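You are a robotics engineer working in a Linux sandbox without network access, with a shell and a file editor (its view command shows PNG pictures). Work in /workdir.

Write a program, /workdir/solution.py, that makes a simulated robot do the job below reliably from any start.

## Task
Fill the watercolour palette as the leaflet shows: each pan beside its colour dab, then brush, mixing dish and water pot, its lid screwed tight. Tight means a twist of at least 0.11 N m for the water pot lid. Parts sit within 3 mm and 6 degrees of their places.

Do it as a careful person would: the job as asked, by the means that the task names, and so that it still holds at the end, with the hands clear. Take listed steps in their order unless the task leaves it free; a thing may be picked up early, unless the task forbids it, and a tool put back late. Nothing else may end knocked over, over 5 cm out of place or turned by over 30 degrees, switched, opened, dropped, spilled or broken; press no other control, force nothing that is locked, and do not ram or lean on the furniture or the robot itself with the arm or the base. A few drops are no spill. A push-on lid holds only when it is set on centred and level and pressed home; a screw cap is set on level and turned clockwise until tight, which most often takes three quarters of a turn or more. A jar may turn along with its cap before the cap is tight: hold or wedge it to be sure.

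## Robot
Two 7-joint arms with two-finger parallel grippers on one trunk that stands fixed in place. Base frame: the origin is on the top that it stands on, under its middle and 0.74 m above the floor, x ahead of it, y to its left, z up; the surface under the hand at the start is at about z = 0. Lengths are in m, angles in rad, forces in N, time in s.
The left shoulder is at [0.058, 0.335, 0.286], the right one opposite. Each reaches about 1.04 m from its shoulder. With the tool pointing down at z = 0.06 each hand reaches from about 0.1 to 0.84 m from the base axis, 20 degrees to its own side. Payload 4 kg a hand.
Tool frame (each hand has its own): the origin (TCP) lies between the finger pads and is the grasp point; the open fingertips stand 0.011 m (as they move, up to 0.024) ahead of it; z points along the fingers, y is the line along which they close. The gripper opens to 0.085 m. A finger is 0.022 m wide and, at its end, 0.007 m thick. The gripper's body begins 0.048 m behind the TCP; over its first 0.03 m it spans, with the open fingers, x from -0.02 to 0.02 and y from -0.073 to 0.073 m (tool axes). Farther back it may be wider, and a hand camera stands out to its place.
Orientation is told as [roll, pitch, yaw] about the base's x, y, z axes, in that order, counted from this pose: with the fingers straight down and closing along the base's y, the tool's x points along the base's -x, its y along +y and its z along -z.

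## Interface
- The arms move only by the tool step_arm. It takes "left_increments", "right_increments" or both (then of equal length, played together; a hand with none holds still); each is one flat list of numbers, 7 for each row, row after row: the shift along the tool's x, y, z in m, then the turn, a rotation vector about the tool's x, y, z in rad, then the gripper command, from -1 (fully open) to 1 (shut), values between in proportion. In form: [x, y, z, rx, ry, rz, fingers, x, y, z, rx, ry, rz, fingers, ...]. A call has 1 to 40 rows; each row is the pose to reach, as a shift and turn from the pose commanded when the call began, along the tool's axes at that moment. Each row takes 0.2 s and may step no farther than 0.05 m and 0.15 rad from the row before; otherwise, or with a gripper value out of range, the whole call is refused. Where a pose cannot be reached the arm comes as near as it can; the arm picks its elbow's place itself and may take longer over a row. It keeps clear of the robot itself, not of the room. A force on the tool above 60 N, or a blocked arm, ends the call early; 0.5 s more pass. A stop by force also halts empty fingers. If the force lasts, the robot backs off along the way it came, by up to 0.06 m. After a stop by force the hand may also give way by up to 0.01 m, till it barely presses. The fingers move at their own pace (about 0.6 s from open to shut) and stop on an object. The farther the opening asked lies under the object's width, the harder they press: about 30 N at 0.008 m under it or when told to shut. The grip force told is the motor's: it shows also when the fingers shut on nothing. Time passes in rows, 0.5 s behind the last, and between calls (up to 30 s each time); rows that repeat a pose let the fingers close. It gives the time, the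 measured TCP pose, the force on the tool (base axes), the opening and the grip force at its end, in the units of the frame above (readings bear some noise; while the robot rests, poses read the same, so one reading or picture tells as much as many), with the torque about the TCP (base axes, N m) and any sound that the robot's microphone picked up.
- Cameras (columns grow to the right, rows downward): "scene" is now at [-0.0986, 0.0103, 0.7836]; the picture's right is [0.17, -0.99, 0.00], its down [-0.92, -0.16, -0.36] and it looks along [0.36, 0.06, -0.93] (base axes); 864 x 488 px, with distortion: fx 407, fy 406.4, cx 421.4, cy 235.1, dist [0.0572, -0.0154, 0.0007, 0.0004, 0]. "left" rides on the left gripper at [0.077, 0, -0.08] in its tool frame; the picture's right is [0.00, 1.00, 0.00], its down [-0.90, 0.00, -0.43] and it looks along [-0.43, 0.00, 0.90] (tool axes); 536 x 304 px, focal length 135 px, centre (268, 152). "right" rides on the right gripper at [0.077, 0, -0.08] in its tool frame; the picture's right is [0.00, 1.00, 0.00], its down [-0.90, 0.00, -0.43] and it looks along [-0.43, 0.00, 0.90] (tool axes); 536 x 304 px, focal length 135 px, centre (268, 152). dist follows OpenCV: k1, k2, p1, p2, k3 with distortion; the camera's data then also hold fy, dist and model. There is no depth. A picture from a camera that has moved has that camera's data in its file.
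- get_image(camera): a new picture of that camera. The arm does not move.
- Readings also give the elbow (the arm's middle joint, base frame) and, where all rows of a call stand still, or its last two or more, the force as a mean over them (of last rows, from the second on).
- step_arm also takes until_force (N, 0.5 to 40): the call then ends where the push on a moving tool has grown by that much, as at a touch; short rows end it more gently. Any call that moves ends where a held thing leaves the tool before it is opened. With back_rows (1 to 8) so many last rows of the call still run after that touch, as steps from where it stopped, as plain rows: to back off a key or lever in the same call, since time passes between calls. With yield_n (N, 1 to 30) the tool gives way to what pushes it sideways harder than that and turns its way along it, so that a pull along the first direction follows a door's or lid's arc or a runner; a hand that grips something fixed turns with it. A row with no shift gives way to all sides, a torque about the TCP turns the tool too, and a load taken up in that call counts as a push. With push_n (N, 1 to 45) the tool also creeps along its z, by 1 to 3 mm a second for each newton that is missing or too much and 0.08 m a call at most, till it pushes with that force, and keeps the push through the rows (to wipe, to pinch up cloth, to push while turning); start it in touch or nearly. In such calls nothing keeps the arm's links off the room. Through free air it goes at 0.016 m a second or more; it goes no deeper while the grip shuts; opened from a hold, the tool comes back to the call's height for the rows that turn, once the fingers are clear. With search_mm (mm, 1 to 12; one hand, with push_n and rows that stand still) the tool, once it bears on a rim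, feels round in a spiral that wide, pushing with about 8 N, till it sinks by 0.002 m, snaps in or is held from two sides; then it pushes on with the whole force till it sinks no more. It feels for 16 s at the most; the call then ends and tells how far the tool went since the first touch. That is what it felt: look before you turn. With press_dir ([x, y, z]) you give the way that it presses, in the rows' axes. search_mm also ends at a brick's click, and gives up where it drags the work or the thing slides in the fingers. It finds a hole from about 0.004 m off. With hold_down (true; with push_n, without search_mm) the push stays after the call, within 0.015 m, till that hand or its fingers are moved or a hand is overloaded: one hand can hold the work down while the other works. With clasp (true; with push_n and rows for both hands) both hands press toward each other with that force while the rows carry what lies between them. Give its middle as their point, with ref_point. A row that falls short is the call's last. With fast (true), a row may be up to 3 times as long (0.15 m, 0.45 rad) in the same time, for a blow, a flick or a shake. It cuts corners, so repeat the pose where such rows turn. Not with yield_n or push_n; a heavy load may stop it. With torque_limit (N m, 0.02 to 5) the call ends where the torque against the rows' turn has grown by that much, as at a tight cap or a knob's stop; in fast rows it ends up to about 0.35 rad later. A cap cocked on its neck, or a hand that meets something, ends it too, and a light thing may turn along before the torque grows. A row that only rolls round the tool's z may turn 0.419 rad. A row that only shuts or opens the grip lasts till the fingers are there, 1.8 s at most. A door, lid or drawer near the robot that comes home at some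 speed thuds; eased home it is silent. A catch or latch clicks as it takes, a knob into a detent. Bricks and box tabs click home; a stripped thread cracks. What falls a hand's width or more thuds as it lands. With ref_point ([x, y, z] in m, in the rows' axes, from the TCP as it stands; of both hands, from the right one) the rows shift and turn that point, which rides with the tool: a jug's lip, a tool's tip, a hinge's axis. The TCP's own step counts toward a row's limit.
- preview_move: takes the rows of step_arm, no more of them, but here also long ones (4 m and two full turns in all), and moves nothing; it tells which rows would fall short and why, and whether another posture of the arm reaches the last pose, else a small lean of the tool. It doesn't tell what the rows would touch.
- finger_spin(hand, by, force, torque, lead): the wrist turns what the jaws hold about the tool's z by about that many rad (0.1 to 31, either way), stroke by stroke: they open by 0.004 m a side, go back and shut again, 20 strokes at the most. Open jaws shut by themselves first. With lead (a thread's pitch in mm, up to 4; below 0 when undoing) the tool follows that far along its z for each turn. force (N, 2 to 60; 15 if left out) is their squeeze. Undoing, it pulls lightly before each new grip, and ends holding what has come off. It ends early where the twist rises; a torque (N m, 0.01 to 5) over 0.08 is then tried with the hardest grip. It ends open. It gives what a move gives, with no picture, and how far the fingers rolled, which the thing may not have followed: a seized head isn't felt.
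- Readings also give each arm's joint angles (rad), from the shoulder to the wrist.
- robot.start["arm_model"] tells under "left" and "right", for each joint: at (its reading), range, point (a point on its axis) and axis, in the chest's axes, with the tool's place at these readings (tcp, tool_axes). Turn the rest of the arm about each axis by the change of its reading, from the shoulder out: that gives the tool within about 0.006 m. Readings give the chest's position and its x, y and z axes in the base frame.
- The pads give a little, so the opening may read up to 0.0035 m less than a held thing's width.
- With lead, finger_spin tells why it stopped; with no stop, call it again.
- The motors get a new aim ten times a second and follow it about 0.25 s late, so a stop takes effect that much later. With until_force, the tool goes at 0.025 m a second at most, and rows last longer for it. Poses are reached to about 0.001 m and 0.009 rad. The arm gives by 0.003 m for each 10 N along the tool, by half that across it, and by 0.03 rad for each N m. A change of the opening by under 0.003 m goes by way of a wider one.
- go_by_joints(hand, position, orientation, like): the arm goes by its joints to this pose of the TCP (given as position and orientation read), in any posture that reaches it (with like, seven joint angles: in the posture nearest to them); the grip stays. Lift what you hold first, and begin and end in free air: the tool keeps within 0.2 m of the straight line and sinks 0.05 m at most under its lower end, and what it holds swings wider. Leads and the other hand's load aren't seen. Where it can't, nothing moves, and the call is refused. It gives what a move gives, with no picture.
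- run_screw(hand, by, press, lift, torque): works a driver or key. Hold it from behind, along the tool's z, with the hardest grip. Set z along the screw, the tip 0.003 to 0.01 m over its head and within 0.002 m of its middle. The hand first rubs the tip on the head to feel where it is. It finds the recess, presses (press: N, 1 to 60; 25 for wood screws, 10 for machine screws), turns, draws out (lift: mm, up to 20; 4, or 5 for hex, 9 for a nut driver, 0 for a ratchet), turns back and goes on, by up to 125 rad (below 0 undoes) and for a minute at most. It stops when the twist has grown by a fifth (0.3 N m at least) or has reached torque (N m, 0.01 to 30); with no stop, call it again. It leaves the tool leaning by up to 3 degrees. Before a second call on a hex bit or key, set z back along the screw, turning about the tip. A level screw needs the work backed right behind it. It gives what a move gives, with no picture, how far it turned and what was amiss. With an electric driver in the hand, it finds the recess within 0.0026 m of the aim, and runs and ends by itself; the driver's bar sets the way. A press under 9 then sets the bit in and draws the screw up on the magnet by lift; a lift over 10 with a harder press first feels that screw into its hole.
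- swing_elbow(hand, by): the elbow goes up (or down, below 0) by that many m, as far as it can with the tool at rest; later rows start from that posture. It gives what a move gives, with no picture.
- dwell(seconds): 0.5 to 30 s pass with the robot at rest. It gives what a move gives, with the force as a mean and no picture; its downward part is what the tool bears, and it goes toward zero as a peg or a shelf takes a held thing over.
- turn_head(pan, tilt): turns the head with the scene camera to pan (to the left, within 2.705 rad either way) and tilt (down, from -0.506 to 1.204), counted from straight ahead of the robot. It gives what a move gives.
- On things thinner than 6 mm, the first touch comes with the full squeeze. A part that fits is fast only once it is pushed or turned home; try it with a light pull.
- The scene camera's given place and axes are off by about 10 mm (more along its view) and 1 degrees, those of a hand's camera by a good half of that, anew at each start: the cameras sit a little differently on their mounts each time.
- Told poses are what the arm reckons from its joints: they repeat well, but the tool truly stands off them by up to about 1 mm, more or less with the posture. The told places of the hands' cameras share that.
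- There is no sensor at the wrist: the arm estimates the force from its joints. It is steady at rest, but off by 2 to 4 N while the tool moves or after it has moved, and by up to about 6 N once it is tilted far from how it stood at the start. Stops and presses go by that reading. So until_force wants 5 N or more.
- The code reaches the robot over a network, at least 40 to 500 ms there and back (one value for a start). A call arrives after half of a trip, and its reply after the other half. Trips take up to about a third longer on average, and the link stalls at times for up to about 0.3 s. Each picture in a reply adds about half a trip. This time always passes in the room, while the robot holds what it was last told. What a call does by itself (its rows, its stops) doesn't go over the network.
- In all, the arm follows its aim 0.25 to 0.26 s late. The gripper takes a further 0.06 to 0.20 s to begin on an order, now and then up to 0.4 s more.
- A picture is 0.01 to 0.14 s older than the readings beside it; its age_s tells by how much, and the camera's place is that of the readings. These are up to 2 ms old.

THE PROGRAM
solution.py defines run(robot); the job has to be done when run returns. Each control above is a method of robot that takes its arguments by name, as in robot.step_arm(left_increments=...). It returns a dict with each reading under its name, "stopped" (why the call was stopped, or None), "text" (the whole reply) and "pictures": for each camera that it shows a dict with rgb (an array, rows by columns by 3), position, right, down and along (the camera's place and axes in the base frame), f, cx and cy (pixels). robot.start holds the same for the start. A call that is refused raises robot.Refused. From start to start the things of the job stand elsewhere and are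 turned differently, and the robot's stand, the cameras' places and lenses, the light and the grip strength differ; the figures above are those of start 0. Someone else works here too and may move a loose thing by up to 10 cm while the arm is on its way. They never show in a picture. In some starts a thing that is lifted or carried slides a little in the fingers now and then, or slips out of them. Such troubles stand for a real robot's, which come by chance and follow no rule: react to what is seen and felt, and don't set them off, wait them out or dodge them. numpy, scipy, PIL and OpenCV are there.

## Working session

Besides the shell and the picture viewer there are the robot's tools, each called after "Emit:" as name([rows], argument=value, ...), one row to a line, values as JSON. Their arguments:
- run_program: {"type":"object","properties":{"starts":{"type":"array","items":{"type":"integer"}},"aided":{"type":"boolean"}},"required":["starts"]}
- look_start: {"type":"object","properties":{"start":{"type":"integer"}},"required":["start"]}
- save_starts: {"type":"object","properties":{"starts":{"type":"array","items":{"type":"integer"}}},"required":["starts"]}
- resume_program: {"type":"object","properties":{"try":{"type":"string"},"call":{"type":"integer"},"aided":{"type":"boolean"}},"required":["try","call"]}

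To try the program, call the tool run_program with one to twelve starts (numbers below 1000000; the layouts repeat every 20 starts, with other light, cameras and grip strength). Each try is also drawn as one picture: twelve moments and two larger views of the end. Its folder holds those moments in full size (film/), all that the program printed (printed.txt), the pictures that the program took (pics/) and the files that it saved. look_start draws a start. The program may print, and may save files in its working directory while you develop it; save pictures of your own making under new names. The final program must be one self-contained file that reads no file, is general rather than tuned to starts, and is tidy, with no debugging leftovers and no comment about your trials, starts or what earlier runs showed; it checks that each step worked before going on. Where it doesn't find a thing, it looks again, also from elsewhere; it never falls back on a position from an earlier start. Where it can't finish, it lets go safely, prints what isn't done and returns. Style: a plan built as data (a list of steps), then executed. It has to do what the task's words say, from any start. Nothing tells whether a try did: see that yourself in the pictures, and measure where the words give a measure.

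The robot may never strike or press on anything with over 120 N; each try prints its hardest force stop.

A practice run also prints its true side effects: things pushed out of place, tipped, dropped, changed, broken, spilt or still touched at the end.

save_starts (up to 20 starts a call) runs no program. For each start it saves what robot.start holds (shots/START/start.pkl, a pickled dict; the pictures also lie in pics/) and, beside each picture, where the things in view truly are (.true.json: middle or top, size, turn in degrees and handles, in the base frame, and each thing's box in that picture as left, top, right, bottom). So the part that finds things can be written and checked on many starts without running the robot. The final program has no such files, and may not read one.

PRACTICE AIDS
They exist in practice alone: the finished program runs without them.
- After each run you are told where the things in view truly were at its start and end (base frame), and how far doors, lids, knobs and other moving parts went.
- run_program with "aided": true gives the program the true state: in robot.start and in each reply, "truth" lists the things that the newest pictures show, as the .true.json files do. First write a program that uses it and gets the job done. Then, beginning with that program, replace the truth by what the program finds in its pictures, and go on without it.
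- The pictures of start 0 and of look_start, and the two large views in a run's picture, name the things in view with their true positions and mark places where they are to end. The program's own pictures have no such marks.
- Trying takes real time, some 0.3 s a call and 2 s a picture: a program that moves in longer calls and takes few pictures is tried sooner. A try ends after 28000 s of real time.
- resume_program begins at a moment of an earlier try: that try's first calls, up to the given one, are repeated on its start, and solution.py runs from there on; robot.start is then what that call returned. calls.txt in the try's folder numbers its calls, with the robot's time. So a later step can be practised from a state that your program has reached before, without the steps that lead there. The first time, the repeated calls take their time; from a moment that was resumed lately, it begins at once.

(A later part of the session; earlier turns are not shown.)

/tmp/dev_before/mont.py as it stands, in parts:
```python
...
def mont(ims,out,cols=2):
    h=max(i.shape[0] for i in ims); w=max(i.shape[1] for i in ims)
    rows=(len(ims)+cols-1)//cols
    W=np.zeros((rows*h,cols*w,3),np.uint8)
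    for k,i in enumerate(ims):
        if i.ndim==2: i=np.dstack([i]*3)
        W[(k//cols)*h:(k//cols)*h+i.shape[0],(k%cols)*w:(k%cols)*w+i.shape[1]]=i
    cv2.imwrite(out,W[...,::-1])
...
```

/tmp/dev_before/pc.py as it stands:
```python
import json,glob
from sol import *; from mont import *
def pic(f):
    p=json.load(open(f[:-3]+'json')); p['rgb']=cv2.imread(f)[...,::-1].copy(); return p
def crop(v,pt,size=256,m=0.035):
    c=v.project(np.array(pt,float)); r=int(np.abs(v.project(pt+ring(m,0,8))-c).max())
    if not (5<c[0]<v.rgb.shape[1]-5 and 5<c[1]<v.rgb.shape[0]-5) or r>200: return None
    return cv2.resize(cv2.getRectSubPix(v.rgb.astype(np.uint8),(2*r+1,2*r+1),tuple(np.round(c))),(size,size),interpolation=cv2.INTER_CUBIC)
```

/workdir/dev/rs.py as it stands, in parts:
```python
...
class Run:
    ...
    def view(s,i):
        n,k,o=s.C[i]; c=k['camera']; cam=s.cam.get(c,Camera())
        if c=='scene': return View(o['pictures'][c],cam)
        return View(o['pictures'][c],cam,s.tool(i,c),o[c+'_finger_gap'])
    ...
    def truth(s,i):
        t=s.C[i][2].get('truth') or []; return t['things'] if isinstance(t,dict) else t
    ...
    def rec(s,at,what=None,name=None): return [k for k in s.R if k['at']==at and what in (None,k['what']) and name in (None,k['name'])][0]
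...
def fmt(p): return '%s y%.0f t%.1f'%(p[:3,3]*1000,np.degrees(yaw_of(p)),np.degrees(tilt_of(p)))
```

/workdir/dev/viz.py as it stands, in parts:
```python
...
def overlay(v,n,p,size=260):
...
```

```bash
cd /workdir; cat dev/p4*.py
```

```text
# ---------------------------------------------------------------- finding parts

COMPASS = ring(1, 0, 24)[:, :2]
WORKSPACE = np.array([(-0.05, -0.75), (0.75, 0.75)])
REDNESS = (1, -2, 1)


@dataclass(eq=False)
class Blob:
    middle: np.ndarray
    extent: np.ndarray
    colour: np.ndarray
    flaw: float


@dataclass(eq=False)
class Guess:
    """A possible pose of a part; the lower the cost, the likelier it is."""
    name: str
    pose: np.ndarray
    cost: float


def centred(extent):
    """Middle of a convex shape, from its extents along COMPASS, and the extents about that middle."""
    middle = extent @ COMPASS * 2 / len(COMPASS)
    return middle, extent - middle @ COMPASS.T


def find_blobs(view):
    """Compact patches in the workspace that stand out in brightness or in hue."""
    if view.blobs is not None:
        return view.blobs
    colour = (view.rgb / view.camera.white).astype(np.float32)
    soft = cv2.GaussianBlur(colour, (0, 0), 0.5)
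    red, green, blue = np.moveaxis(soft / (soft.sum(-1, keepdims=True) + 0.25), -1, 0)
    slope = np.sqrt(sum((cv2.Sobel(colour, cv2.CV_32F, *way) ** 2).sum(-1) for way in ((1, 0), (0, 1)))) / 8
    finder = cv2.MSER_create(delta=3, min_area=18, max_area=7000, max_variation=0.7, min_diversity=0.15)
    blobs = {}
    for channel in (210 * np.sqrt(soft.mean(-1)), 100 + 290 * (red - blue),
                    110 + 300 * (red - green), 100 + 360 * (green - blue)):
        for region, box in zip(*finder.detectRegions(np.clip(channel, 0, 255).astype(np.uint8))):
            hull = cv2.convexHull(region)[:, 0]
            filled = len(region) / (cv2.contourArea(hull) + cv2.arcLength(hull, True) / 2 + 1)
            key = (*(box // 2), round(filled * 6))
            if key in blobs or view.clear[region[:, 1], region[:, 0]].mean() < 0.85:
                continue
            middle, extent = centred((hull @ COMPASS.T).max(0) + 0.4)
            place = view.on_level(middle, 0.015)[0, :2]
            if filled > 0.35 and (place > WORKSPACE[0]).all() and (place < WORKSPACE[1]).all():
                crisp = np.median(slope[hull[:, 1], hull[:, 0]])
                depth = (extent - (region - middle) @ COMPASS.T).min(1)
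                core = region[depth >= min(2.0, np.median(depth))]
                blobs[key] = Blob(middle, extent, np.median(colour[core[:, 1], core[:, 0]], 0),
                                  2.5 * max(0, 0.92 - filled) + 0.04 / (crisp + 0.005))
    view.blobs = list(blobs.values())
    return view.blobs


def find_rims(view, bounds):
    """Bright rings of the size of the dish's rim, as blobs."""
    step, margin, height = 0.001, 26, 0.019
    xs, ys = (np.arange(low - 0.03, high + 0.03, step) for low, high in bounds.T)
    grid = lattice(xs, ys, [height]).reshape(len(xs), len(ys), 3)
    top = pick(view.rgb.mean(-1), view.project(grid)) / np.float32(view.camera.white.mean())

    def shifted(offset):
        i, j = np.round(offset / step).astype(int) + margin
        return top[i:i + len(xs) - 2 * margin, j:j + len(ys) - 2 * margin]

    score = sum(np.clip(shifted(0.0205 * way) - np.maximum(shifted(0.0175 * way) - 0.02, shifted(0.0238 * way)),
                        -0.02, 0.07) for way in COMPASS) / (0.07 * len(COMPASS))
    rims = []
    for _ in range(3):
        _, peak, _, (j, i) = cv2.minMaxLoc(score)
        cv2.circle(score, (j, i), 15, 0, -1)
        centre = grid[i + margin, j + margin]
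        if peak > 0.35:
            extent = (view.project(centre + ring(0.022, 0)) @ COMPASS.T).max(0)
            colour = np.median(view.colour_at(view.project(centre + ring(0.0205, 0))), 0)
            rims.append(Blob(*centred(extent), colour, 5 * max(0, 0.8 - peak)))
    return rims


def guess_poses(view, name, ground, near=None, within=0.05):
    """Poses of a part that would explain some blob, the likeliest first; ground(point) is a height."""
    kind, guesses = KINDS[name], []
    blobs = find_blobs(view)
    if kind is DISH:
        blobs = blobs + find_rims(view, WORKSPACE if near is None else near[:2] + [[-within], [within]])
    if near is not None and blobs:
        places = view.on_level([blob.middle for blob in blobs], near[2])
        blobs = [b for b, place in zip(blobs, places) if np.linalg.norm(place - near) < within]
    for face in kind.faces if blobs else []:
        gaps = tone_gap(np.array([blob.colour for blob in blobs]), view.camera.colours[face.colour or name])
        shapes = face.outlines[0] @ face.turns.transpose(0, 2, 1)
        heights = -(kind.corners @ face.turns[:, 2].T).min(0)
        for blob, gap in zip(blobs, gaps):
            if gap > 0.17:
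                continue
            level = ground(view.on_level(blob.middle, 0.02)[0])
            point = view.on_level(blob.middle, level + heights[0] + shapes[0, :, 2].mean())[0]
            scale = (view.project(point + np.eye(3) * 0.001) - view.project(point)) / 0.001
            offsets, extents = centred((shapes @ (scale @ COMPASS.T)).max(1))
            misfit = np.sqrt(((extents - blob.extent) ** 2).mean(1)) / (0.35 + 0.05 * blob.extent.mean())
            for rest, some in zip(face.rests, np.split(np.arange(len(misfit)), len(face.rests))):
                k = some[misfit[some].argmin()]
                if misfit[k] < 3.5:
                    place = view.on_level(blob.middle - offsets[k], level + heights[k])[0]
                    cost = gap / 0.045 + misfit[k] + blob.flaw + min(1.5, 1.5 * np.linalg.norm(rest))
                    guesses.append(Guess(name, frame(place, face.turns[k]), cost))
    kept = []
    for guess in sorted(guesses, key=lambda g: g.cost):
        if not any(apart(guess.pose, k.pose) < 0.008 and np.allclose(guess.pose[2, :3], k.pose[2, :3]) for k in kept):
            kept.append(guess)
            if len(kept) == 30:
                break
    return kept


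def outline_points(view, shape, pose):
    """Points (in the part's frame) along a shape's outline in a view, and their outward normals."""
    pixels = view.project(apply(pose, shape))
    order = cv2.convexHull(pixels.astype(np.float32), returnPoints=False)[:, 0]
    onward = np.roll(order, -1)
    sides = pixels[onward] - pixels[order]
    ends = np.r_[0, np.cumsum(np.linalg.norm(sides, axis=1) + 1e-6)]
    count = int(np.clip(ends[-1] / 1.6, 24, 200))
    along = np.interp((np.arange(count) + 0.5) * ends[-1] / count, ends, np.arange(len(ends)))
    side, share = along.astype(int), (along % 1)[:, None]
    return shape[order[side]] * (1 - share) + shape[onward[side]] * share, unit(sides[side, ::-1] * (1, -1))


def find_edges(view, name, face, pose, search, shades):
    """Match a part's outline to the edges in a view: points, normals, edge pixels and weights."""
    points, normals = map(np.concatenate, zip(*(outline_points(view, s, pose) for s in face.outlines)))
    pixels = view.project(apply(pose, points))
    step = 0.25
    across = np.arange(-search - 4, search + 4.01, step)
    rays = pixels[:, None] + normals[:, None] * across[:, None]
    colours = view.colour_at(rays)
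    colour = view.camera.colours[face.colour or name]
    change = np.roll(colours, -2, 1) - np.roll(colours, 2, 1)
    slope = np.maximum(change @ unit(1.05 - colour), 0) if face.rimmed else np.linalg.norm(change, axis=-1)
    slope[:, :5] = slope[:, -5:] = 0
    unlike = tone(colours)[:, :, None] - tone(np.outer(shades, colour))
    own = 1 / (1 + (unlike ** 2 @ (1, 1, 1, 0.5)).min(-1) / face.tolerance ** 2)
    inside, outside = np.roll(own, 5, 1), np.roll(own, -4, 1)
    strength = np.sqrt(slope) * inside ** 2 * np.clip(1 + inside - outside, 0.3, 2)
    each = np.arange(len(points))
    shifts = lattice(*[np.arange(-search, search + 0.01, 0.5)] * 2, [0])[:, :2]
    shifts = shifts[np.linalg.norm(shifts, axis=1) <= search]
    columns = np.round((shifts @ normals.T - across[0]) / step).astype(int)
    expected = across[columns[strength[each, columns].sum(1).argmax()]]
    peaks = (slope >= np.roll(slope, 1, 1)) & (slope > np.roll(slope, -1, 1))
    score = strength * peaks * np.exp(-((across - expected[:, None]) / 1.8) ** 2)
    best = np.clip(score.argmax(1), 5, len(across) - 6)
    window = best[:, None] + np.arange(-3, 4)
    crest = np.maximum(slope[each[:, None], window] - 0.5 * slope[each, best, None], 1e-9)
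    found = pixels + normals * ((crest * across[window]).sum(1) / crest.sum(1))[:, None]
    weights = np.clip(slope[each, best] / 0.04 - 0.5, 0, 1) * np.clip(inside[each, best] * 4 - 0.6, 0, 1)
    return points, normals, found, weights


def fit_part(views, name, pose, spread, search, held=False):
    """Fit a part's pose to its outline in the views; gives it and the least share that matched.

    spread: how far the pose may be off, as three shifts and three turns in the base's axes,
    or in the tool's for a part that is held, and so lies in the fingers' shadow.
    """
    face = KINDS[name].face(pose)
    anchor = frame(pose[:3, 3], views[0].tool[:3, :3] if held else np.eye(3))
    if name == "brush":
        anchor, spread = pose, spread * (1, 1, 1, 1, 0, 1)
    local = inverse(anchor) @ pose
    bias, slack = (0.3, 0.25) if face.rimmed else (0, 0.1)
    x = np.zeros(6 + 3 * len(views))

    def posed(x):
        return anchor @ frame(x[:3] * spread[:3], x[3:6] * spread[3:]) @ local

    def misses(x):
        now = posed(x)
        return [((view.project(apply(now, points)) + 0.1 * own[:2] - found) * normals).sum(1) - bias - slack * own[2]
                for view, own, (points, normals, found, _) in zip(views, x[6:].reshape(-1, 3), edges)]

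    def errors(x):
        return np.concatenate([m * e[3] * s for m, e, s in zip(misses(x), edges, shown)])

    shades, units = (1, 0.45, 0.2) if held else (1, 0.55), np.eye(len(x))
    for reach, scale in ((search, 2.0), (1, 1.2), (0, 0.7), (0, 0.45)):
        edges = [find_edges(view, name, face, posed(x), reach, shades) for view in views]
        shown = [view.shows(e[2]) | held for view, e in zip(views, edges)]
        for _ in range(3):
            error = errors(x)
            slopes = np.array([(errors(x + d) - error) / 0.01 for d in units * 0.01])
            weighted = slopes / (1 + (error / max(scale, 1.5 * np.median(abs(error)))) ** 2) * 2
            x = x - np.linalg.solve(weighted @ slopes.T + units, weighted @ error + x)
    matched = [((abs(m) < 0.7) * e[3] * s).sum() / max(s.sum(), 0.7 * len(s))
               for m, e, s in zip(misses(x), edges, shown)]
    pose = align_brush(views, posed(x)) if name == "brush" else posed(x)
    return pose, min(matched) - 0.05 * max(0, abs(x[6:]).max() - 5)


def along_brush(view, pose, ys, aside=0.0, above=0.0):
    """The colours on a line beside or in front of a brush's axis, and where that line shows."""
    toward = unit(apply(inverse(pose), view.pose[:3, 3]) * (1, 0, 1))
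    pixels = view.project(apply(pose, lattice([0], ys, [0]) + above * toward + aside * np.cross(toward, (0, 1, 0))))
    return view.colour_at(pixels), view.shows(pixels)


def align_brush(views, pose):
    """A brush's pose, slid along itself onto its red handle and turned with its tip the right way."""
    def handle_shows(view):
        colours, shown = along_brush(view, pose, np.mean(HANDLE) + shifts)
        return shown * (np.clip(colours @ REDNESS / (colours.sum(1) + 0.05), 0, 0.3) - 0.15)

    def tip_shows(view, pose):
        (left, tip, right), shown = zip(*(along_brush(view, pose, HANDLE[0] - np.linspace(0.006, 0.032, 20), aside)
                                          for aside in (-0.0065, 0, 0.0065)))
        contrast = np.linalg.norm([left - tip, right - tip], axis=2).min(0) / (np.linalg.norm(left + right, axis=1) + 0.1)
        return np.all(shown, 0) @ (np.minimum(contrast, 0.25) - 0.09)

    shifts = np.arange(-100, 101) * 0.001
    covered = np.convolve(sum(map(handle_shows, views)), np.ones(95), "same")
    pose = pose @ frame((0, shifts[np.argmax(covered - abs(shifts))], 0))
    pose = max(pose, pose @ flat(0, sum(HANDLE), 0, np.pi), key=lambda p: sum(tip_shows(view, p) for view in views))
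    shifts, found, weights = np.linspace(-0.008, 0.008, 65), [0], [0.01]
    for view in views:
        colours, shown = zip(*(along_brush(view, pose, HANDLE[0] + shifts, aside, 0.0036)
                               for aside in (-0.0015, 0, 0.0015)))
        rise = np.gradient(sum(colours) @ REDNESS)
        found.append(np.average(shifts, weights=np.maximum(rise - 0.3 * rise.max(), 1e-9)))
        slant = unit(apply(inverse(pose), view.pose[:3, 3]) - (0, HANDLE[0], 0))[1]
        weights.append(np.all(shown) / (0.15 + slant ** 2))
    return pose @ frame((0, np.average(found, weights=weights), 0))


def spread(level, height, tilt, yaw):
    return np.array([level, level, height, tilt, tilt, yaw]) + 1e-6


def facing(view, pose, normal):
    return pose[:3, :3] @ normal @ unit(view.pose[:3, 3] - pose[:3, 3])


def top_colour(view, pan):
    points = apply(pan, lattice(np.linspace(-0.01, 0.01, 7), np.linspace(-0.005, 0.005, 4), [0.0062]))
    return np.median(view.colour_at(view.project(points)), 0)


def paint_in(views, pan):
    """The name of the paint in a pan, judged against its white rim; None if it is no paint."""
    rims = apply(pan, [along_sides(oblong(0.0145 + d, 0.009 + d, 0.0055), 8) for d in np.linspace(-8e-4, 8e-4, 5)])
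    gaps = dict.fromkeys([*PAINTS, None], 0)
    for view in views:
        colour = top_colour(view, pan) / (np.percentile(view.colour_at(view.project(rims)).mean(-1).max(0), 65) + 0.01)
        for name in gaps:
            gaps[name] += tone_gap(colour, view.camera.colours.get(name, np.ones(3))) / len(views)
    name = min(gaps, key=gaps.get)
    return name if gaps[name] < 0.15 else None


def paint_side(views, pan):
    """The pose of a pan that stands on an edge, turned so that its top is where the paint shows."""
    def whiteness(pose):
        view = max(views, key=lambda view: facing(view, pose, UP))
        colour = top_colour(view, pose) + 0.01
        return colour.min() ** 2 / colour.max() if facing(view, pose, UP) > 0.25 else 0.085

    return min(pan, pan @ frame(turn=np.pi * np.array(PAN.face(pan).normal)), key=whiteness)


def mouth_side(views, kind, pose):
    """The pose of a hollow part, turned so that its mouth is at the end that shows a shaded inner wall."""
    radius, height, contrast = kind.mouth
    votes = 0.1 * len(views) * (abs(pose[2, 2]) < 0.7)
    for view in views:
        eye = unit(apply(inverse(pose), view.pose[:3, 3]))
        rim = ring(radius, np.copysign(height, eye[2]))
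        arcs = rim[rim[:, :2] @ unit(eye[:2]) < -0.3 * radius] * np.linspace((0.45, 0.45, 1), (1, 1, 1), 8)[:, None]
        light = np.log(view.colour_at(view.project(apply(pose, arcs))).mean(-1) + 0.01)
        if abs(eye[2]) > 0.3:
            votes += np.sign(eye[2] * height) * (min(np.ptp(np.median(light - light[-1], 1)), 0.9) - contrast)
    return pose if votes >= 0 else pose @ frame(turn=OVER)


def in_sight(view, name, pose):
    return view.shows(view.project(apply(pose, KINDS[name].face(pose).outlines[0]))).all()


def levelled(pose):
    """The pose turned so that its steepest axis is plumb."""
    steepest = abs(pose[2, :3]).argmax()
    across = np.cross(pose[:3, steepest] * np.sign(pose[2, steepest]), UP)
    turn = frame(turn=unit(across) * np.arcsin(np.linalg.norm(across)))
    return frame(pose[:3, 3], (turn @ pose)[:3, :3])


def casts_shade(views, pan):
    """Whether the upright sides of a tipped pan look darker than its top, as those of a solid thing do."""
    def light(view, normal):
        points = PAN.half * (normal + lattice(*[[-0.6, 0, 0.6]] * 3) * (normal == 0))
        return view.colour_at(view.project(apply(pan, points))).min(-1)

    top, normals = np.array(PAN.face(pan).normal), np.r_[np.eye(3), -np.eye(3)]
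    darker = [light(view, normal) < 0.8 * np.median(light(view, top)) for view in views for normal in normals
              if normal @ top == 0 and facing(view, pan, normal) > 0.2]
    return bool(darker) and np.mean(darker) > 0.8


def measure_part(views, known, ground, possible):
    """A part's pose from close views of where it is thought to be; None if it is not there."""
    name, kind = known.name, KINDS[known.name]

    def guesses():
        yield known
        yield from sorted((g for view in views for g in guess_poses(view, name, ground, known.pose[:3, 3])[:4]),
                          key=lambda g: g.cost)
        if kind is POT and best and tilt_of(best.pose) > TIPPED:
            yield from [Guess(name, best.pose @ frame(turn=turn), 0) for turn in (ON_SIDE, ON_END, OVER)]

    best = None
    for guess in guesses():
        pose, matched = fit_part(views, name, guess.pose, spread(0.005, 0.006, 0.15, 0.2), 5)
        if kind.face(pose) is not kind.face(guess.pose):
            continue
        if matched < 0.85 or kind is not PAN:
            pose = mouth_side(views, kind, pose) if kind.mouth else pose
            pose, matched = fit_part(views, name, pose, spread(0.005, 0.006, 0.2, 0.2), 2)
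        face = kind.face(pose)
        cost = 1 - matched + 0.15 * (tilt_of(pose) > 1)
        if (matched > (0.75 if kind is PAN and tilt_of(pose) > TIPPED else 0.5)
                and (best is None or cost < best.cost - 0.02) and possible(kind, pose)
                and (face.normal is None or all(facing(view, pose, face.normal) > 0.15 for view in views))
                and (not face.rimmed or paint_in(views, pose))
                and (not face.colour or ground(pose[:3, 3]) < FLOOR or casts_shade(views, pose))):
            best = Guess(name, pose, cost)
            if cost < 0.15:
                break
    return best


def settle(views, guess, ground):
    """Lay a measured part level, and on the ground, where the views leave room for that."""
    name, kind = guess.name, KINDS[guess.name]
    lean = np.arccos(min(1, abs(guess.pose[2, :3]).max())) * kind.half.max()
    pose, matched = fit_part(views, name, levelled(guess.pose), spread(0.003, 0.003, 0, 0.1), 1)
    sunk = ground(pose[:3, 3]) - kind.bottom(pose)
    if lean > (0.0026 if 1 - matched < guess.cost + 0.06 or abs(sunk) < 0.001 else 0.0016):
        return Guess(name, raised(guess.pose, max(0, -kind.bottom(guess.pose))), guess.cost)
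    if -0.003 < sunk < 0.0045:
        pose, _ = fit_part(views, name, raised(pose, sunk), spread(0.003, 0, 0, 0.1), 1)
    return Guess(name, pose, guess.cost)
```

```bash
cd /workdir; cat dev/dbg.py; cat dev/rs.py; cat dev/show.py; cat dev/odd.sh; ls runs | grep 018
```

```text
# ---- debugging recorder
import pickle as _pk, time as _tm, traceback as _tb
np.set_printoptions(precision=1, suppress=True, linewidth=200)
class _Rec:
    def __init__(s, r):
        s.r = r; s.start = r.start; s.Refused = r.Refused; s.n = 0; s.t = 0; s.truth = []; s.live = not type(r).__name__.startswith('Fake')
        if s.live: s.f = open('shots.pkl', 'wb'); s.dump('start', {}, r.start)
    def dump(s, n, k, o):
        if not s.live: return
        if isinstance(o, dict):
            o = dict(o); o['pictures'] = {c: {**p, 'rgb': int(np.asarray(p['rgb']).astype(np.int64).sum())} for c, p in (o.get('pictures') or {}).items()}
        _pk.dump((n, k, o), s.f); s.f.flush()
    def __getattr__(s, n):
        def call(**k):
            if s.t > 2000: raise RuntimeError('too long')
            try: o = getattr(s.r, n)(**k)
            except s.Refused as e: s.dump(n, k, str(e)); print('   REFUSED', n, e); raise
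            s.n += 1; s.dump(n, k, o); s.t = o.get('t', s.t)
            if n == 'get_image' and o.get('truth'): s.truth = o['truth']['things'] if isinstance(o['truth'], dict) else o['truth']
            snd = [l for l in o['text'].split('\n') if 'sound' in l or 'heard' in l or 'leant' in l]
            if (o.get('stopped') and 'as was asked' not in o['stopped']) or snd: _p('STOP', o.get('stopped'), snd)
            if n == 'finger_spin': _p('spin', o['fingers rolled'], o[k['hand'] + '_position'])
            for h in ('left', 'right'):
                if h + '_increments' in k and abs(o[h + '_joint angles'][2]) > 1.7: _p('POSTURE', h, o[h + '_joint angles'])
            return o
        return call
def _p(*a): print('  [%d %.0fs]' % (_R.n, _R.t), *a)
def _fmt(p): return '%s y%.0f t%.1f' % (p[:3, 3] * 1000, np.degrees(yaw_of(p)), np.degrees(tilt_of(p)))
def _vs(name, p):
    key = {'brush': 'pocket brush', 'pot': 'square water pot', 'dish': 'mixing dish', 'lid': 'water pot lid'}.get(name, 'paint pan')
    c = [t for t in _R.truth if t['name'] == key]
    if not c: return ''
    t = min(c, key=lambda t: np.linalg.norm(t['centre'] - p[:3, 3]))
    return '| err %s y%.0f true t%s' % ((p[:3, 3] - t['centre']) * 1000, (np.degrees(yaw_of(p)) - t['yaw'] + 45) % 90 - 45, t['tilt'])
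def _after(owner, fn, hook):
    f = owner[fn] if isinstance(owner, dict) else getattr(owner, fn)
    def g(*a, **k):
        t = _tm.process_time(); r = f(*a, **k); hook(r, _tm.process_time() - t, *a); return r
    owner.__setitem__(fn, g) if isinstance(owner, dict) else setattr(owner, fn, g)
_vi = View.__init__
def _vinit(s, *a, **k): _vi(s, *a, **k); s.call = _R.n
View.__init__ = _vinit
def _keep(what, views, name, pose, r):
    _R.dump('#' + what, dict(calls=[v.call for v in views], name=name, pose=pose, result=r, palette=_J.palette, boards=_J.boards, cam=dict(vars(views[0].camera))), None)
_after(globals(), 'measure_part', lambda r, t, v, k, *g: (_keep('measure', v, k.name, k.pose, r and (r.pose, r.cost)), _p('measure', k.name, ('%s c%.2f %s %s' % (_fmt(r.pose), r.cost, KINDS[k.name].face(r.pose).colour or '', _vs(k.name, r.pose))) if r else 'NONE at ' + _fmt(k.pose) + _vs(k.name, k.pose))))
_after(globals(), 'measure_load', lambda r, t, v, l: (_keep('load', [v], l.name, l.pose, r), _p('load', l.name, 'NONE' if r is None else _vs(l.name, v.tool @ r))))
_after(globals(), 'fit_camera', lambda r, t, c, *a: _p('camera', c.mount[:3, 3] * 1000, turn_of(c.mount) * 1000, c.white, 'palette', _fmt(r), [len(d) for _, d in a[0]], 'misfit %.2f' % max(np.median(abs(dab_errors(v, d, r))) for v, d in a[0])))
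_after(Job, 'plan', lambda r, t, j, n, *a: _p('plan %s %s w%.0f lean%.0f/%.0f play%.0f c%.1f/%.1f %s %.1fs' % (n, r.arm.name, r.grip.width * 1000, np.degrees(tilt_of(r.pick.tool @ DOWN)), np.degrees(tilt_of(r.place.tool @ DOWN)), (r.pick.opening - r.grip.width) * 1000, r.grip.cost, r.cost, '' if r.final else 'STAGE', t)))
_SEEN = []
def _stock(r, t, j, v, lim, *a):
    new = [(n, g) for n, g in j.loose.items() if g not in _SEEN and g.cost > .6]; _SEEN.extend(g for n, g in new); _keep('stock', [v], None, None, None)
    _p('stock', lim, ' '.join('%s(%.0f,%.0f)%.1f' % (n, *g.pose[:2, 3] * 1000, g.cost) for n, g in new), 'MISSING', *[n for n in KINDS if n not in j.poses()])
_after(Job, 'take_stock', _stock)
_after(Job, 'lower', lambda r, t, j, tool, *a: _p('lower', r, (j.arm.pose - tool)[:3, 3] * 1000, 'palette', _fmt(j.palette)))
_after(Job, '__init__', lambda r, t, j, *a: globals().__setitem__('_J', j))
ATTEMPTS = 10
_after(globals(), 'fit_part', lambda r, t, v, n, p, s, *a: s[1] == 0.0004 and _p('held', n, (inverse(v[0].tool) @ (r[0] - p))[:3, 3] * 1000, np.degrees(turn_of(inverse(v[0].tool) @ r[0] @ inverse(p) @ v[0].tool)), 'm%.2f' % r[1], 'prior', _vs(n, p)))
_tv, _mv = Arm.travel, Arm.move
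def _travel(s, goal, room, *a, **k):
    s._room = room
    try: _tv(s, goal, room, *a, **k)
    finally: s._room = None
def _move(s, *poses, **k):
    if getattr(s, '_room', None):
        g = np.array([s._room.hand_gaps(p, s.gap) for p in poses]); i, j = np.unravel_index(g.argmin(), g.shape)
        if g.min() < 0.002: _p('ROUTE gap %.0f at %d/%d' % (g.min() * 1000, i, len(poses)), s.name, _fmt(poses[i] @ DOWN), 'solid', inverse(s._room.into[j])[:3, 3] * 1000, s._room.half[j] * 1000)
    _mv(s, *poses, **k)
Arm.travel, Arm.move = _travel, _move
_run = run
def run(robot):
    global _R
    _R = _Rec(robot); t = _tm.time(); c = _tm.process_time()
    try: _run(_R)
    except Exception:
        if not _R.live: raise
        print(_tb.format_exc())
    if _R.live: _R.f.close()
    print((' ' * 3100 + '\n') + 'calls', _R.n, 'sim', _R.t, 'real %.0f cpu %.0f' % (_tm.time() - t, _tm.process_time() - c))
from lg import *
from pc import *
from viz import overlay
np.set_printoptions(precision=1,suppress=True,linewidth=200)
KEY={'brush':'pocket brush','pot':'square water pot','dish':'mixing dish','lid':'water pot lid'}
class Run:
    def __init__(s,r):
        s.name=r; s.C=[]; s.R=[]
        for n,k,o in load(r):
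            if n[0]=='#': s.R.append(dict(k,what=n[1:],at=len(s.C)-1))
            elif isinstance(o,dict): s.C.append((n,k,{**s.C[-1][2],**o} if n=='get_image' else o))
        s.cam={}
        for k in s.R:
            c=s.C[k['calls'][0]][1]['camera']; s.cam.setdefault(c,Camera(**k['cam']))
        s.shots=[i for i,c in enumerate(s.C) if c[0]=='get_image']
    def view(s,i):
        n,k,o=s.C[i]; c=k['camera']; cam=s.cam.get(c,Camera())
        if c=='scene': return View(o['pictures'][c],cam)
        return View(o['pictures'][c],cam,s.tool(i,c),o[c+'_finger_gap'])
    def tool(s,i,c):
        o=s.C[i][2]; return frame(o[c+'_position'],Rotation.from_euler('xyz',o[c+'_orientation']).as_matrix())@DOWN
    def truth(s,i):
        t=s.C[i][2].get('truth') or []; return t['things'] if isinstance(t,dict) else t
    def near(s,i,name,p):
        c=[t for t in s.truth(i) if t['name']==KEY.get(name,'paint pan')]
        return min(c,key=lambda t:np.linalg.norm(t['centre']-p[:3,3])) if c else None
    def rec(s,at,what=None,name=None): return [k for k in s.R if k['at']==at and what in (None,k['what']) and name in (None,k['name'])][0]
    def bench(s,k):
        class R: start=s.C[k['at']][2]; Refused=KeyError
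        j=Job(R); j.palette=k['palette']; j.boards=k['boards']; j.head=s.cam['scene']
        j.note_fixtures(s.view([r for r in s.R if r['what']=='stock'][0]['calls'][0]))
        for a in j.arms: a.camera=s.cam.get(a.name,a.camera)
        c=s.C[k['calls'][0]][1]['camera']; j.arm=j.arms[c=='right']
        return j
    def moves(s,a,b):
        for i in range(a,b+1):
            n,k,o=s.C[i]; h=k.get('hand') or k.get('camera') or ('left' if 'left_increments' in k else 'right')
            if h=='scene' or n=='get_image': continue
            print(i,h,np.array(o[h+'_position'])*1000,np.degrees(o[h+'_orientation']).round(),np.round(o[h+'_joint angles'],1),'g%.1f'%(o[h+'_finger_gap']*1000),np.round(o[h+'_force']),(o['stopped'] or '')[:40],*[v for q,v in o.items() if 'out of reach' in q])
def fmt(p): return '%s y%.0f t%.1f'%(p[:3,3]*1000,np.degrees(yaw_of(p)),np.degrees(tilt_of(p)))
from rs import *
import sys
ims=[];RR={}
for a in sys.argv[1:]:
    s,at,n=a.split(':'); s=s if '_' in s else '011_start'+s
    r=RR.get(s) or Run(s); RR={s:r}; k=r.rec(int(at),name=n)
    for c in k['calls']:
        v=r.view(c)
        p=v.tool@k['pose'] if k['what']=='load' else k['result'][0] if k['result'] else k['pose']
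        ims.append(overlay(v,n,p,300))
mont(ims,'/tmp/a.png',4)
#!/bin/sh
for d in /workdir/runs/$1_*; do echo "== $(basename $d)"; grep -E "^[a-zA-Z]|STOP|NONE|REFUSED|POSTURE|ROUTE|lower False|spin|File|Error" $d/printed.txt | grep -vE "^calls|twist at the wrist|The palette is filled|spin 9" | sed 's/; the commanded pose is now the measured one//; s/it is not where it was thought to be/gone/' | cut -c1-${2:-130} | uniq -c | sed 's/^ *1 //' | head -${3:-14}; done
018_start22
018_start23
018_start25
018_start26
018_start27
018_start28
018_start29
018_start30
018_start32
018_start36
018_start38
018_start41
```

```bash
cd /workdir; grep -n "DROP" runs/018_start38/printed.txt; awk '/DROP brown/{f=1} f' runs/018_start38/printed.txt | cut -c1-170 | head -70
```

```text
16:  [65 149s] DROP yellow [366.  111.5  58.6] y179 t0.0
94:  [268 480s] DROP brown [278.2 -24.2  49.5] y-0 t0.1
  [268 480s] DROP brown [278.2 -24.2  49.5] y-0 t0.1
put brown: dropped
  [273 485s] measure brown [278.7  -1.3  23.9] y-1 t5.2 c0.11  | err [-0.3 -0.3 -0.1] y-1 true t0
  [273 485s] stock 5.5  MISSING brown
put brown: it is not where it was thought to be
  [277 494s] stock 5.5  MISSING brown
  [279 502s] stock 5.5  MISSING brown
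  [283 512s] stock 5.5  MISSING brown
  [288 529s] stock 5.5  MISSING brown
  [292 540s] stock 5.5 brown(247,-188)5.4 MISSING
  [292 540s] plan brown right w19 lean19/0 play14 c0.3/0.9 STAGE 3.4s
  [296 550s] measure brown NONE at [ 246.5 -188.    10.5] y64 t18.7| err [ -32.5 -140.   -13.5] y-26 true t0
  [296 550s] stock 5.5  MISSING brown
put brown: it is not where it was thought to be
  [301 558s] stock 5.5  MISSING brown
  [303 566s] stock 5.5  MISSING brown
  [307 576s] stock 5.5 brown(242,52)5.4 MISSING
  [311 582s] measure brown NONE at [242.1  51.8  24.1] y107 t179.6| err [-36.9   6.8   0.1] y17 true t0
  [311 582s] stock 5.5  MISSING brown
put brown: it is not where it was thought to be
  [315 592s] stock 5.5  MISSING brown
  [317 599s] stock 5.5  MISSING brown
  [321 611s] stock 5.5  MISSING brown
  [326 627s] stock 5.5  MISSING brown
  [330 639s] stock 5.5  MISSING brown
  [333 645s] stock 5.5  MISSING brown
  [336 651s] stock 5.5  MISSING brown
  [340 661s] stock 5.5  MISSING brown
  [343 666s] stock 5.5  MISSING brown
  [346 673s] stock 5.5 brown(524,-224)5.3 MISSING
  [350 708s] measure brown NONE at [ 524.3 -223.9    6. ] y88 t0.8| err [ 183.3 -152.9  -18. ] y-2 true t0
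  [350 708s] stock 5.5 brown(267,-172)5.4 MISSING
put brown: it is not where it was thought to be
  [351 712s] plan brown right w30 lean23/0 play14 c1.4/2.9  1.8s
  [355 718s] measure brown NONE at [ 267.4 -172.     8.7] y-180 t23.1| err [ -11.6 -124.   -15.3] y0 true t0
  [355 718s] stock 5.5  MISSING brown
put brown: it is not where it was thought to be
  [360 727s] stock 5.5  MISSING brown
  [362 733s] stock 5.5  MISSING brown
  [366 744s] stock 5.5  MISSING brown
  [371 759s] stock 5.5  MISSING brown
  [375 770s] stock 5.5  MISSING brown
  [378 775s] stock 5.5  MISSING brown
  [381 781s] stock 5.5  MISSING brown
  [385 791s] stock 5.5  MISSING brown
  [388 797s] stock 5.5  MISSING brown
  [391 804s] stock 5.5  MISSING brown
  [393 808s] stock 5.5  MISSING brown
  [396 814s] stock 5.5  MISSING brown
  [401 826s] stock 5.5  MISSING brown
  [401 826s] stock 7  MISSING brown
  [401 826s] stock 7 brown(242,-421)6.8 MISSING
  [407 840s] measure brown NONE at [ 241.5 -421.3   12.2] y168 t0.1| err [ -99.5 -350.3  -11.8] y-12 true t0
  [407 840s] stock 5.5  MISSING brown
  [407 840s] stock 7  MISSING brown
  [407 840s] stock 7  MISSING brown
  [407 840s] stock 7 brown(224,72)6.5 MISSING
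  [412 850s] measure brown NONE at [223.6  71.5  10.9] y86 t21.0| err [-55.4  26.5 -13.1] y-4 true t0
  [412 850s] stock 5.5  MISSING brown
  [412 850s] stock 7  MISSING brown
  [412 850s] stock 7 brown(228,89)6.0 MISSING
  [416 856s] measure brown NONE at [228.1  88.8  10.7] y180 t38.5| err [-50.9  43.8 -13.3] y-0 true t0
  [416 856s] stock 5.5 brown(338,-371)4.1 MISSING
  [416 856s] stock 7  MISSING brown
  [416 856s] stock 7  MISSING brown
  [416 856s] stock 7  MISSING brown
  [416 856s] stock 7  MISSING brown
  [416 856s] stock 7  MISSING brown
  [416 856s] stock 7  MISSING brown
  [416 856s] stock 8.5  MISSING brown
```

```bash
cd /workdir; cat dev/p2*.py; sed -n 1,110p dev/p5*.py
```

```text
# ---------------------------------------------------------------- the things

# Rough colours, as shares of the palette's white, in the order of the dabs.
PAINTS = {
    "yellow": (0.95, 0.78, 0.12), "orange": (0.92, 0.40, 0.11), "red": (0.76, 0.14, 0.13),
    "pink": (0.93, 0.40, 0.66), "purple": (0.32, 0.17, 0.58), "blue": (0.16, 0.26, 0.72),
    "teal": (0.11, 0.58, 0.59), "green": (0.20, 0.53, 0.15), "ochre": (0.88, 0.73, 0.38),
    "brown": (0.38, 0.20, 0.15), "grey": (0.48, 0.51, 0.56), "black": (0.11, 0.11, 0.12),
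}
COLOURS = {**PAINTS, "brush": (0.36, 0.10, 0.11), "dish": (0.88, 0.81, 0.63),
           "pot": (0.22, 0.42, 0.52), "lid": (0.15, 0.15, 0.17), "white": (0.9, 0.9, 0.9)}

# The palette's frame lies on the table under the middle of the dabs.
FLOOR = 0.018
DABS = lattice([0.0573, -0.0573], 0.058 - 0.0232 * np.arange(6), [FLOOR + 0.0006])
TRAY = oblong(0.069, 0.114, FLOOR) - (0, 0.037, 0)
ROW = 0.0313
SEATS_Y = -0.114

QUARTER = np.pi / 2
UPRIGHT, ON_SIDE, ON_END, OVER = (0, 0, 0), (QUARTER, 0, 0), (0, QUARTER, 0), (np.pi, 0, 0)
TIPPED = 0.55
LEANING = ((0.35, 0, 0), (0, 0.35, 0), (0.7, 0, 0))


@dataclass(eq=False)
class Face:
    """How a part shows when it lies in certain ways: convex outlines of one colour.

    normal: the way that a flat face looks; None for the outline of a whole body.
    rimmed: a thin white line runs round it; blur then makes it look smaller than it is.
    """
    outlines: list
    rests: tuple
    tolerance: float
    normal: tuple = None
    colour: str = None
    rimmed: bool = False

    def __post_init__(self):
        self.turns = np.array([(flat(0, 0, 0, yaw) @ frame(turn=rest))[:3, :3]
                               for rest in self.rests for yaw in np.radians(np.arange(0, 360, 6))])


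@dataclass(eq=False)
class Kind:
    """A kind of part, in its own frame, which has the palette's axes once it is in place.

    patch: half the length and height of what the fingers can bear on, round grip_at.
    sinks: how far it goes down past the rim of its seat.
    mouth: the radius and height of its open end, if it is hollow, and the least contrast that shows in it.
    """
    half: np.ndarray
    symmetry: int
    faces: list
    patch: tuple
    sinks: float
    grip_at: tuple = (0, 0, 0)
    mouth: tuple = None

    def __post_init__(self):
        self.half = np.array(self.half)
        x, y, z = self.half
        self.round = self.symmetry > 4
        self.corners = np.concatenate([ring(x, h) if self.round else oblong(x, y, h) for h in (-z, z)])

    def face(self, pose):
        """The face that shows from above."""
        return max(self.faces, key=lambda face: pose[2, :3] @ face.normal if face.normal else 0.65)

    def bottom(self, pose):
        return apply(pose, self.corners)[:, 2].min()

    def equals(self, pose):
        """The poses that look the same as this one."""
        return [pose @ flat(0, 0, 0, 2 * np.pi * k / self.symmetry) for k in range(self.symmetry)]


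def handle_ring(radius, y):
    return ring(radius, y, 12)[:, [0, 2, 1]]


PAN = Kind((0.015, 0.0095, 0.006), 2, patch=(0.0095, 0.006), sinks=0.0043, faces=[
    Face([np.r_[oblong(0.014, 0.0085, 0.0059), oblong(0.014, 0.0085, 0.0064)]],
         (UPRIGHT, *LEANING), 0.12, (0, 0, 1), rimmed=True),
    Face([lattice([-0.015, 0.015], [0.0095], [-0.006, 0.006])], (ON_SIDE,), 0.16, (0, 1, 0), "white"),
    Face([lattice([-0.015], [-0.0095, 0.0095], [-0.006, 0.006])], (ON_END,), 0.16, (-1, 0, 0), "white"),
    Face([oblong(0.015, 0.0095, -0.006)], (OVER,), 0.16, (0, 0, -1), "white")])
HANDLE = (-0.0283, 0.067)
BRUSH = Kind((0.0045, 0.067, 0.0045), 1, patch=(0.009, 0.002), sinks=0.0075, grip_at=(0, 0.007, -0.002), faces=[
    Face([np.r_[handle_ring(0.0044, HANDLE[0]), handle_ring(0.0041, 0.035), handle_ring(0.0023, HANDLE[1])]],
         (UPRIGHT,), 0.18)])
DISH = Kind((0.022, 0.022, 0.0075), 24, patch=(0.004, 0.007), sinks=0.0058, mouth=(0.0205, 0.007, 0.27), faces=[
    Face([ring(0.022, 0.0068), ring(0.019, 0.0068)], (UPRIGHT, LEANING[0]), 0.25, (0, 0, 1)),
    Face([ring(0.022, -0.0068)], (OVER,), 0.2, (0, 0, -1)),
    Face([np.r_[ring(0.022, -0.0072), ring(0.022, 0.0072)]], (ON_SIDE,), 0.2)])
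POT = Kind((0.018, 0.018, 0.018), 4, patch=(0.011, 0.009), sinks=0.011, grip_at=(0, 0, -0.002),
           mouth=(0.012, 0.018, 0.2), faces=[
    Face([np.r_[oblong(0.018, 0.018, -0.018), oblong(0.018, 0.018, 0.010), ring(0.014, 0.018)]],
         (UPRIGHT, ON_SIDE), 0.22)])
LID = Kind((0.017, 0.017, 0.0062), 24, patch=(0.004, 0.003), sinks=0.004, mouth=(0.013, -0.0062, 0.5), faces=[
    Face([np.r_[ring(0.017, -0.0062), ring(0.017, 0.0062)]], (UPRIGHT, LEANING[0], ON_SIDE), 0.15)])
KINDS = {**dict.fromkeys(PAINTS, PAN), "brush": BRUSH, "dish": DISH, "pot": POT, "lid": LID}

PLACES = {
    **{name: flat(np.sign(dab[0]) * ROW, dab[1], FLOOR + 0.006) for name, dab in zip(PAINTS, DABS)},
    "brush": flat(0, -0.009, FLOOR + 0.0115),
    "dish": flat(-ROW, SEATS_Y, FLOOR + 0.0075),
    "pot": flat(ROW, SEATS_Y, FLOOR + 0.018),
    "lid": flat(ROW, SEATS_Y, FLOOR + 0.035),
}

# The leaflet's frame lies at the middle of its foot, with z up along its leaning face.
LEAFLET_LEAN = frame(turn=(0, 0.47, 0))
LEAFLET = np.array([(0, -0.21, 0.297), (0, -0.21, 0.002), (0, 0.21, 0.002), (0, 0.21, 0.297)])
BOARD_TOP = 0.006
BOARD = oblong(0.12, 0.125, BOARD_TOP)


# ---------------------------------------------------------------- the surroundings

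def best_flat_pose(score, low, high, steps):
    """The (x, y, yaw) between two bounds that scores best, searched from coarse to fine."""
    low, high, steps = map(np.array, (low, high, steps))
    for _ in range(3):
        xs, ys, yaws = (np.arange(a, b + 1e-9, step) for a, b, step in zip(low, high, steps))
        shifts = lattice(xs, ys, [0])
        scores = np.array([score(lambda points: apply(flat(0, 0, 0, yaw), points) + shifts[:, None])
                           for yaw in yaws])
        k, i = np.unravel_index(scores.argmax(), scores.shape)
        best = np.r_[shifts[i, :2], yaws[k]]
        low, high, steps = best - 1.5 * steps, best + 1.5 * steps, steps / 3
    return flat(best[0], best[1], 0, best[2]), scores.max()


def find_leaflet(view, palette):
    """The leaflet: a leaning sheet with a bright margin round a lot of print."""
    light = np.log(view.rgb.min(-1) + 10)
    print_ = cv2.blur(np.minimum(abs(cv2.Laplacian(cv2.blur(light, (2, 2)), cv2.CV_32F)), 0.3), (7, 7))
    middle = LEAFLET.mean(0)
    margin, beyond = (apply(LEAFLET_LEAN, along_sides(LEAFLET + np.sign(LEAFLET - middle) * d, 10))
                      for d in (-0.005, 0.007))
    sheet = apply(LEAFLET_LEAN, lattice([0], np.linspace(-0.18, 0.18, 7), np.linspace(0.03, 0.27, 5)))

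    def score(placed):
        step = pick(light, view.project(placed(margin))) - pick(light, view.project(placed(beyond)))
        return np.clip(step, -0.2, 0.3).mean(1) + pick(print_, view.project(placed(sheet))).mean(1)

    x, y = palette[:2, 3]
    pose, quality = best_flat_pose(score, (x + 0.07, y - 0.35, -0.4), (x + 0.36, y + 0.35, 0.4), (0.007, 0.01, 0.04))
    return pose if quality > 0.17 else None


def find_wall(view, palette):
    """The foot of the wall behind the palette: a line of shade runs along it."""
    xs = palette[0, 3] + np.arange(0.3, 0.6, 0.004)
    grid = lattice(xs, palette[1, 3] + np.linspace(-0.9, 0.4, 90), [0]).reshape(len(xs), -1, 3)
    light = np.log(view.colour_at(view.project(grid)).mean(-1) + 0.02)
    shade = np.clip(light[:-12] + light[12:] - 2 * light[6:-6], -0.2, 0.2).mean(1)
    return flat(xs[6 + shade.argmax()], palette[1, 3], 0)


def find_boards(view):
    """The poses of the wooden boards."""
    colour = cv2.GaussianBlur(view.rgb, (0, 0), 0.6) / view.camera.white.astype(np.float32)
    warmth = (colour[..., 0] - colour[..., 2]) / (colour[..., 0] + 0.05)
    table = lattice(np.linspace(0.05, 0.45, 30), np.linspace(-0.45, 0.45, 60), [0])
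    warmth -= np.percentile(pick(warmth, view.project(table)), 30)
    wood = np.clip((warmth - 0.05) / 0.1, 0, 1) * (warmth < 0.6) * view.clear
    wood = (wood - 0.4 * view.clear).astype(np.float32)
    inner, outer = (np.concatenate([along_sides(BOARD + np.sign(BOARD) * (d, d, 0) * way, 9) for d in (0.003, 0.012)])
                    for way in (-1, 1))
    inner = np.r_[inner, lattice(*[np.linspace(-0.08, 0.08, 5)] * 2, [BOARD_TOP])]
    boards = []

    def score(placed):
        return pick(wood, view.project(placed(inner))).mean(1) - 0.7 * pick(wood, view.project(placed(outer))).mean(1)

    for _ in range(2):
        pose, quality = best_flat_pose(score, (0.15, -0.6, -0.5), (0.55, 0.6, 0.5), (0.015, 0.015, 0.1))
        if quality > 0.4:
            boards.append(pose)
            cv2.fillConvexPoly(wood, view.project(apply(pose, BOARD)).astype(np.int32), -0.4)
    return boards


def find_clutter(view):
    """Places covered by large, strongly coloured things such as cloths."""
    colour = cv2.blur(view.rgb, (3, 3)) / view.camera.white
    vivid = (colour.min(-1) < 0.42 * colour.max(-1)).astype(np.uint8) * view.clear
    vivid = cv2.morphologyEx(cv2.morphologyEx(vivid, cv2.MORPH_CLOSE, np.ones((3, 3))),
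                             cv2.MORPH_OPEN, cv2.getStructuringElement(cv2.MORPH_ELLIPSE, (23, 23)))
    grid = lattice(*(np.arange(low, high, 0.025) for low, high in WORKSPACE.T), [0])
    bodies = grid[:, None] + np.r_[ring(0.02, 0.005, 8), ring(0.012, 0.04, 8)]
    return grid[pick(vivid, view.project(bodies), cv2.INTER_NEAREST).all(1)]


@dataclass
class Solid:
    """A box or an upright cylinder; berth is the room that one would like to leave round it."""
    pose: np.ndarray
    half: tuple
    round: bool = False
    berth: float = 0.0


class Room:
    """A set of solids to keep clear of."""

    def __init__(self, solids):
        self.into = np.array([inverse(s.pose) for s in solids])
        self.half = np.array([s.half for s in solids])
        self.round = np.array([s.round for s in solids])
        self.berth = np.array([s.berth for s in solids])

    def distances(self, points, which=slice(None)):
        """Distance from each solid to each point, below zero inside."""
        into, half, round_ = self.into[which], self.half[which], self.round[which]
        local = abs(points @ into[:, :3, :3].transpose(0, 2, 1) + into[:, None, :3, 3])
        local[round_, :, 0] = np.hypot(local[round_, :, 0], local[round_, :, 1])
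        local[round_, :, 1] = 0
        beyond = local - half[:, None]
        return np.linalg.norm(np.maximum(beyond, 0), axis=-1) + np.minimum(beyond.max(-1), 0)

    def gaps(self, points):
        """Least distance from each solid to a cluster of points; exact where it is small."""
        middle = points.mean(0, keepdims=True)
        gaps = self.distances(middle)[:, 0] - np.linalg.norm(points - middle, axis=1).max()
        close = gaps < 0.03
```

```bash
cd /workdir/dev; cat viz.py; cat > /tmp/s1.py <<'E'
from rs import *
r=Run('018_start38'); k=r.rec(273,'measure')
print(k['calls'], fmt(k['pose']))
ims=[]
for c in k['calls']:
    v=r.view(c); ims.append(overlay(v,'brown',k['pose'],500))
    for t in r.truth(c):
        if t['name']=='paint pan': print(c,np.array(t['centre'])*1000,t['yaw'],t['tilt'])
mont(ims,'/tmp/a.png',2)
E
./py /tmp/s1.py
```

```text
from sol import *; from mont import *
def overlay(v,n,p,size=260):
    face=KINDS[n].face(p)
    c=v.project(apply(p,face.outlines[0])); m=np.round((c.max(0)+c.min(0))/2); r=int(np.ptp(c,axis=0).max()*(.9 if n=="brush" else .5)+8); sc=size/(2*r+1)
    im=cv2.resize(cv2.getRectSubPix(v.rgb.astype(np.uint8),(2*r+1,2*r+1),tuple(m)),(size,size),interpolation=cv2.INTER_CUBIC)
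    f=lambda x:np.round(((x-m+r+.5)*sc-.5)*16).astype(np.int32)
    pts,nr,found,w=find_edges(v,n,face,p,0,(1,))[:4]
    for a in v.project(apply(p,pts)): cv2.circle(im,tuple(map(int,f(a))),12,(0,255,255),-1,cv2.LINE_AA,4)
    for a,k in zip(found,w*v.shows(found)): cv2.circle(im,tuple(map(int,f(a))),20,(0,255,0) if k>.5 else (255,0,255),-1,cv2.LINE_AA,4)
    return im
[271, 273] [278.4 -24.3  24. ] y0 t0.0
271 [341.  45.  24.] -90.0 0
271 [341.  22.  24.] 90.0 0
271 [341.  -2.  24.] 90.0 0
271 [341. -25.  24.] -90.0 0
271 [341. -48.  24.] 90.0 0
271 [341. -71.  24.] -90.0 0
271 [279.  45.  24.] 90.0 0
271 [279.  22.  24.] -90.0 0
271 [279.  -1.  24.] 90.0 0
271 [279. -21.  29.] -94.0 128
271 [279. -48.  24.] -90.0 0
271 [363. 258.  12.] 106.0 0
273 [341.  45.  24.] -90.0 0
273 [341.  22.  24.] 90.0 0
273 [341.  -2.  24.] 90.0 0
273 [341. -25.  24.] -90.0 0
273 [341. -48.  24.] 90.0 0
273 [341. -71.  24.] -90.0 0
273 [279.  45.  24.] 90.0 0
273 [279.  22.  24.] -90.0 0
273 [279.  -1.  24.] 90.0 0
273 [279. -21.  29.] -94.0 128
273 [279. -48.  24.] -90.0 0
273 [363. 258.  12.] 106.0 0
```

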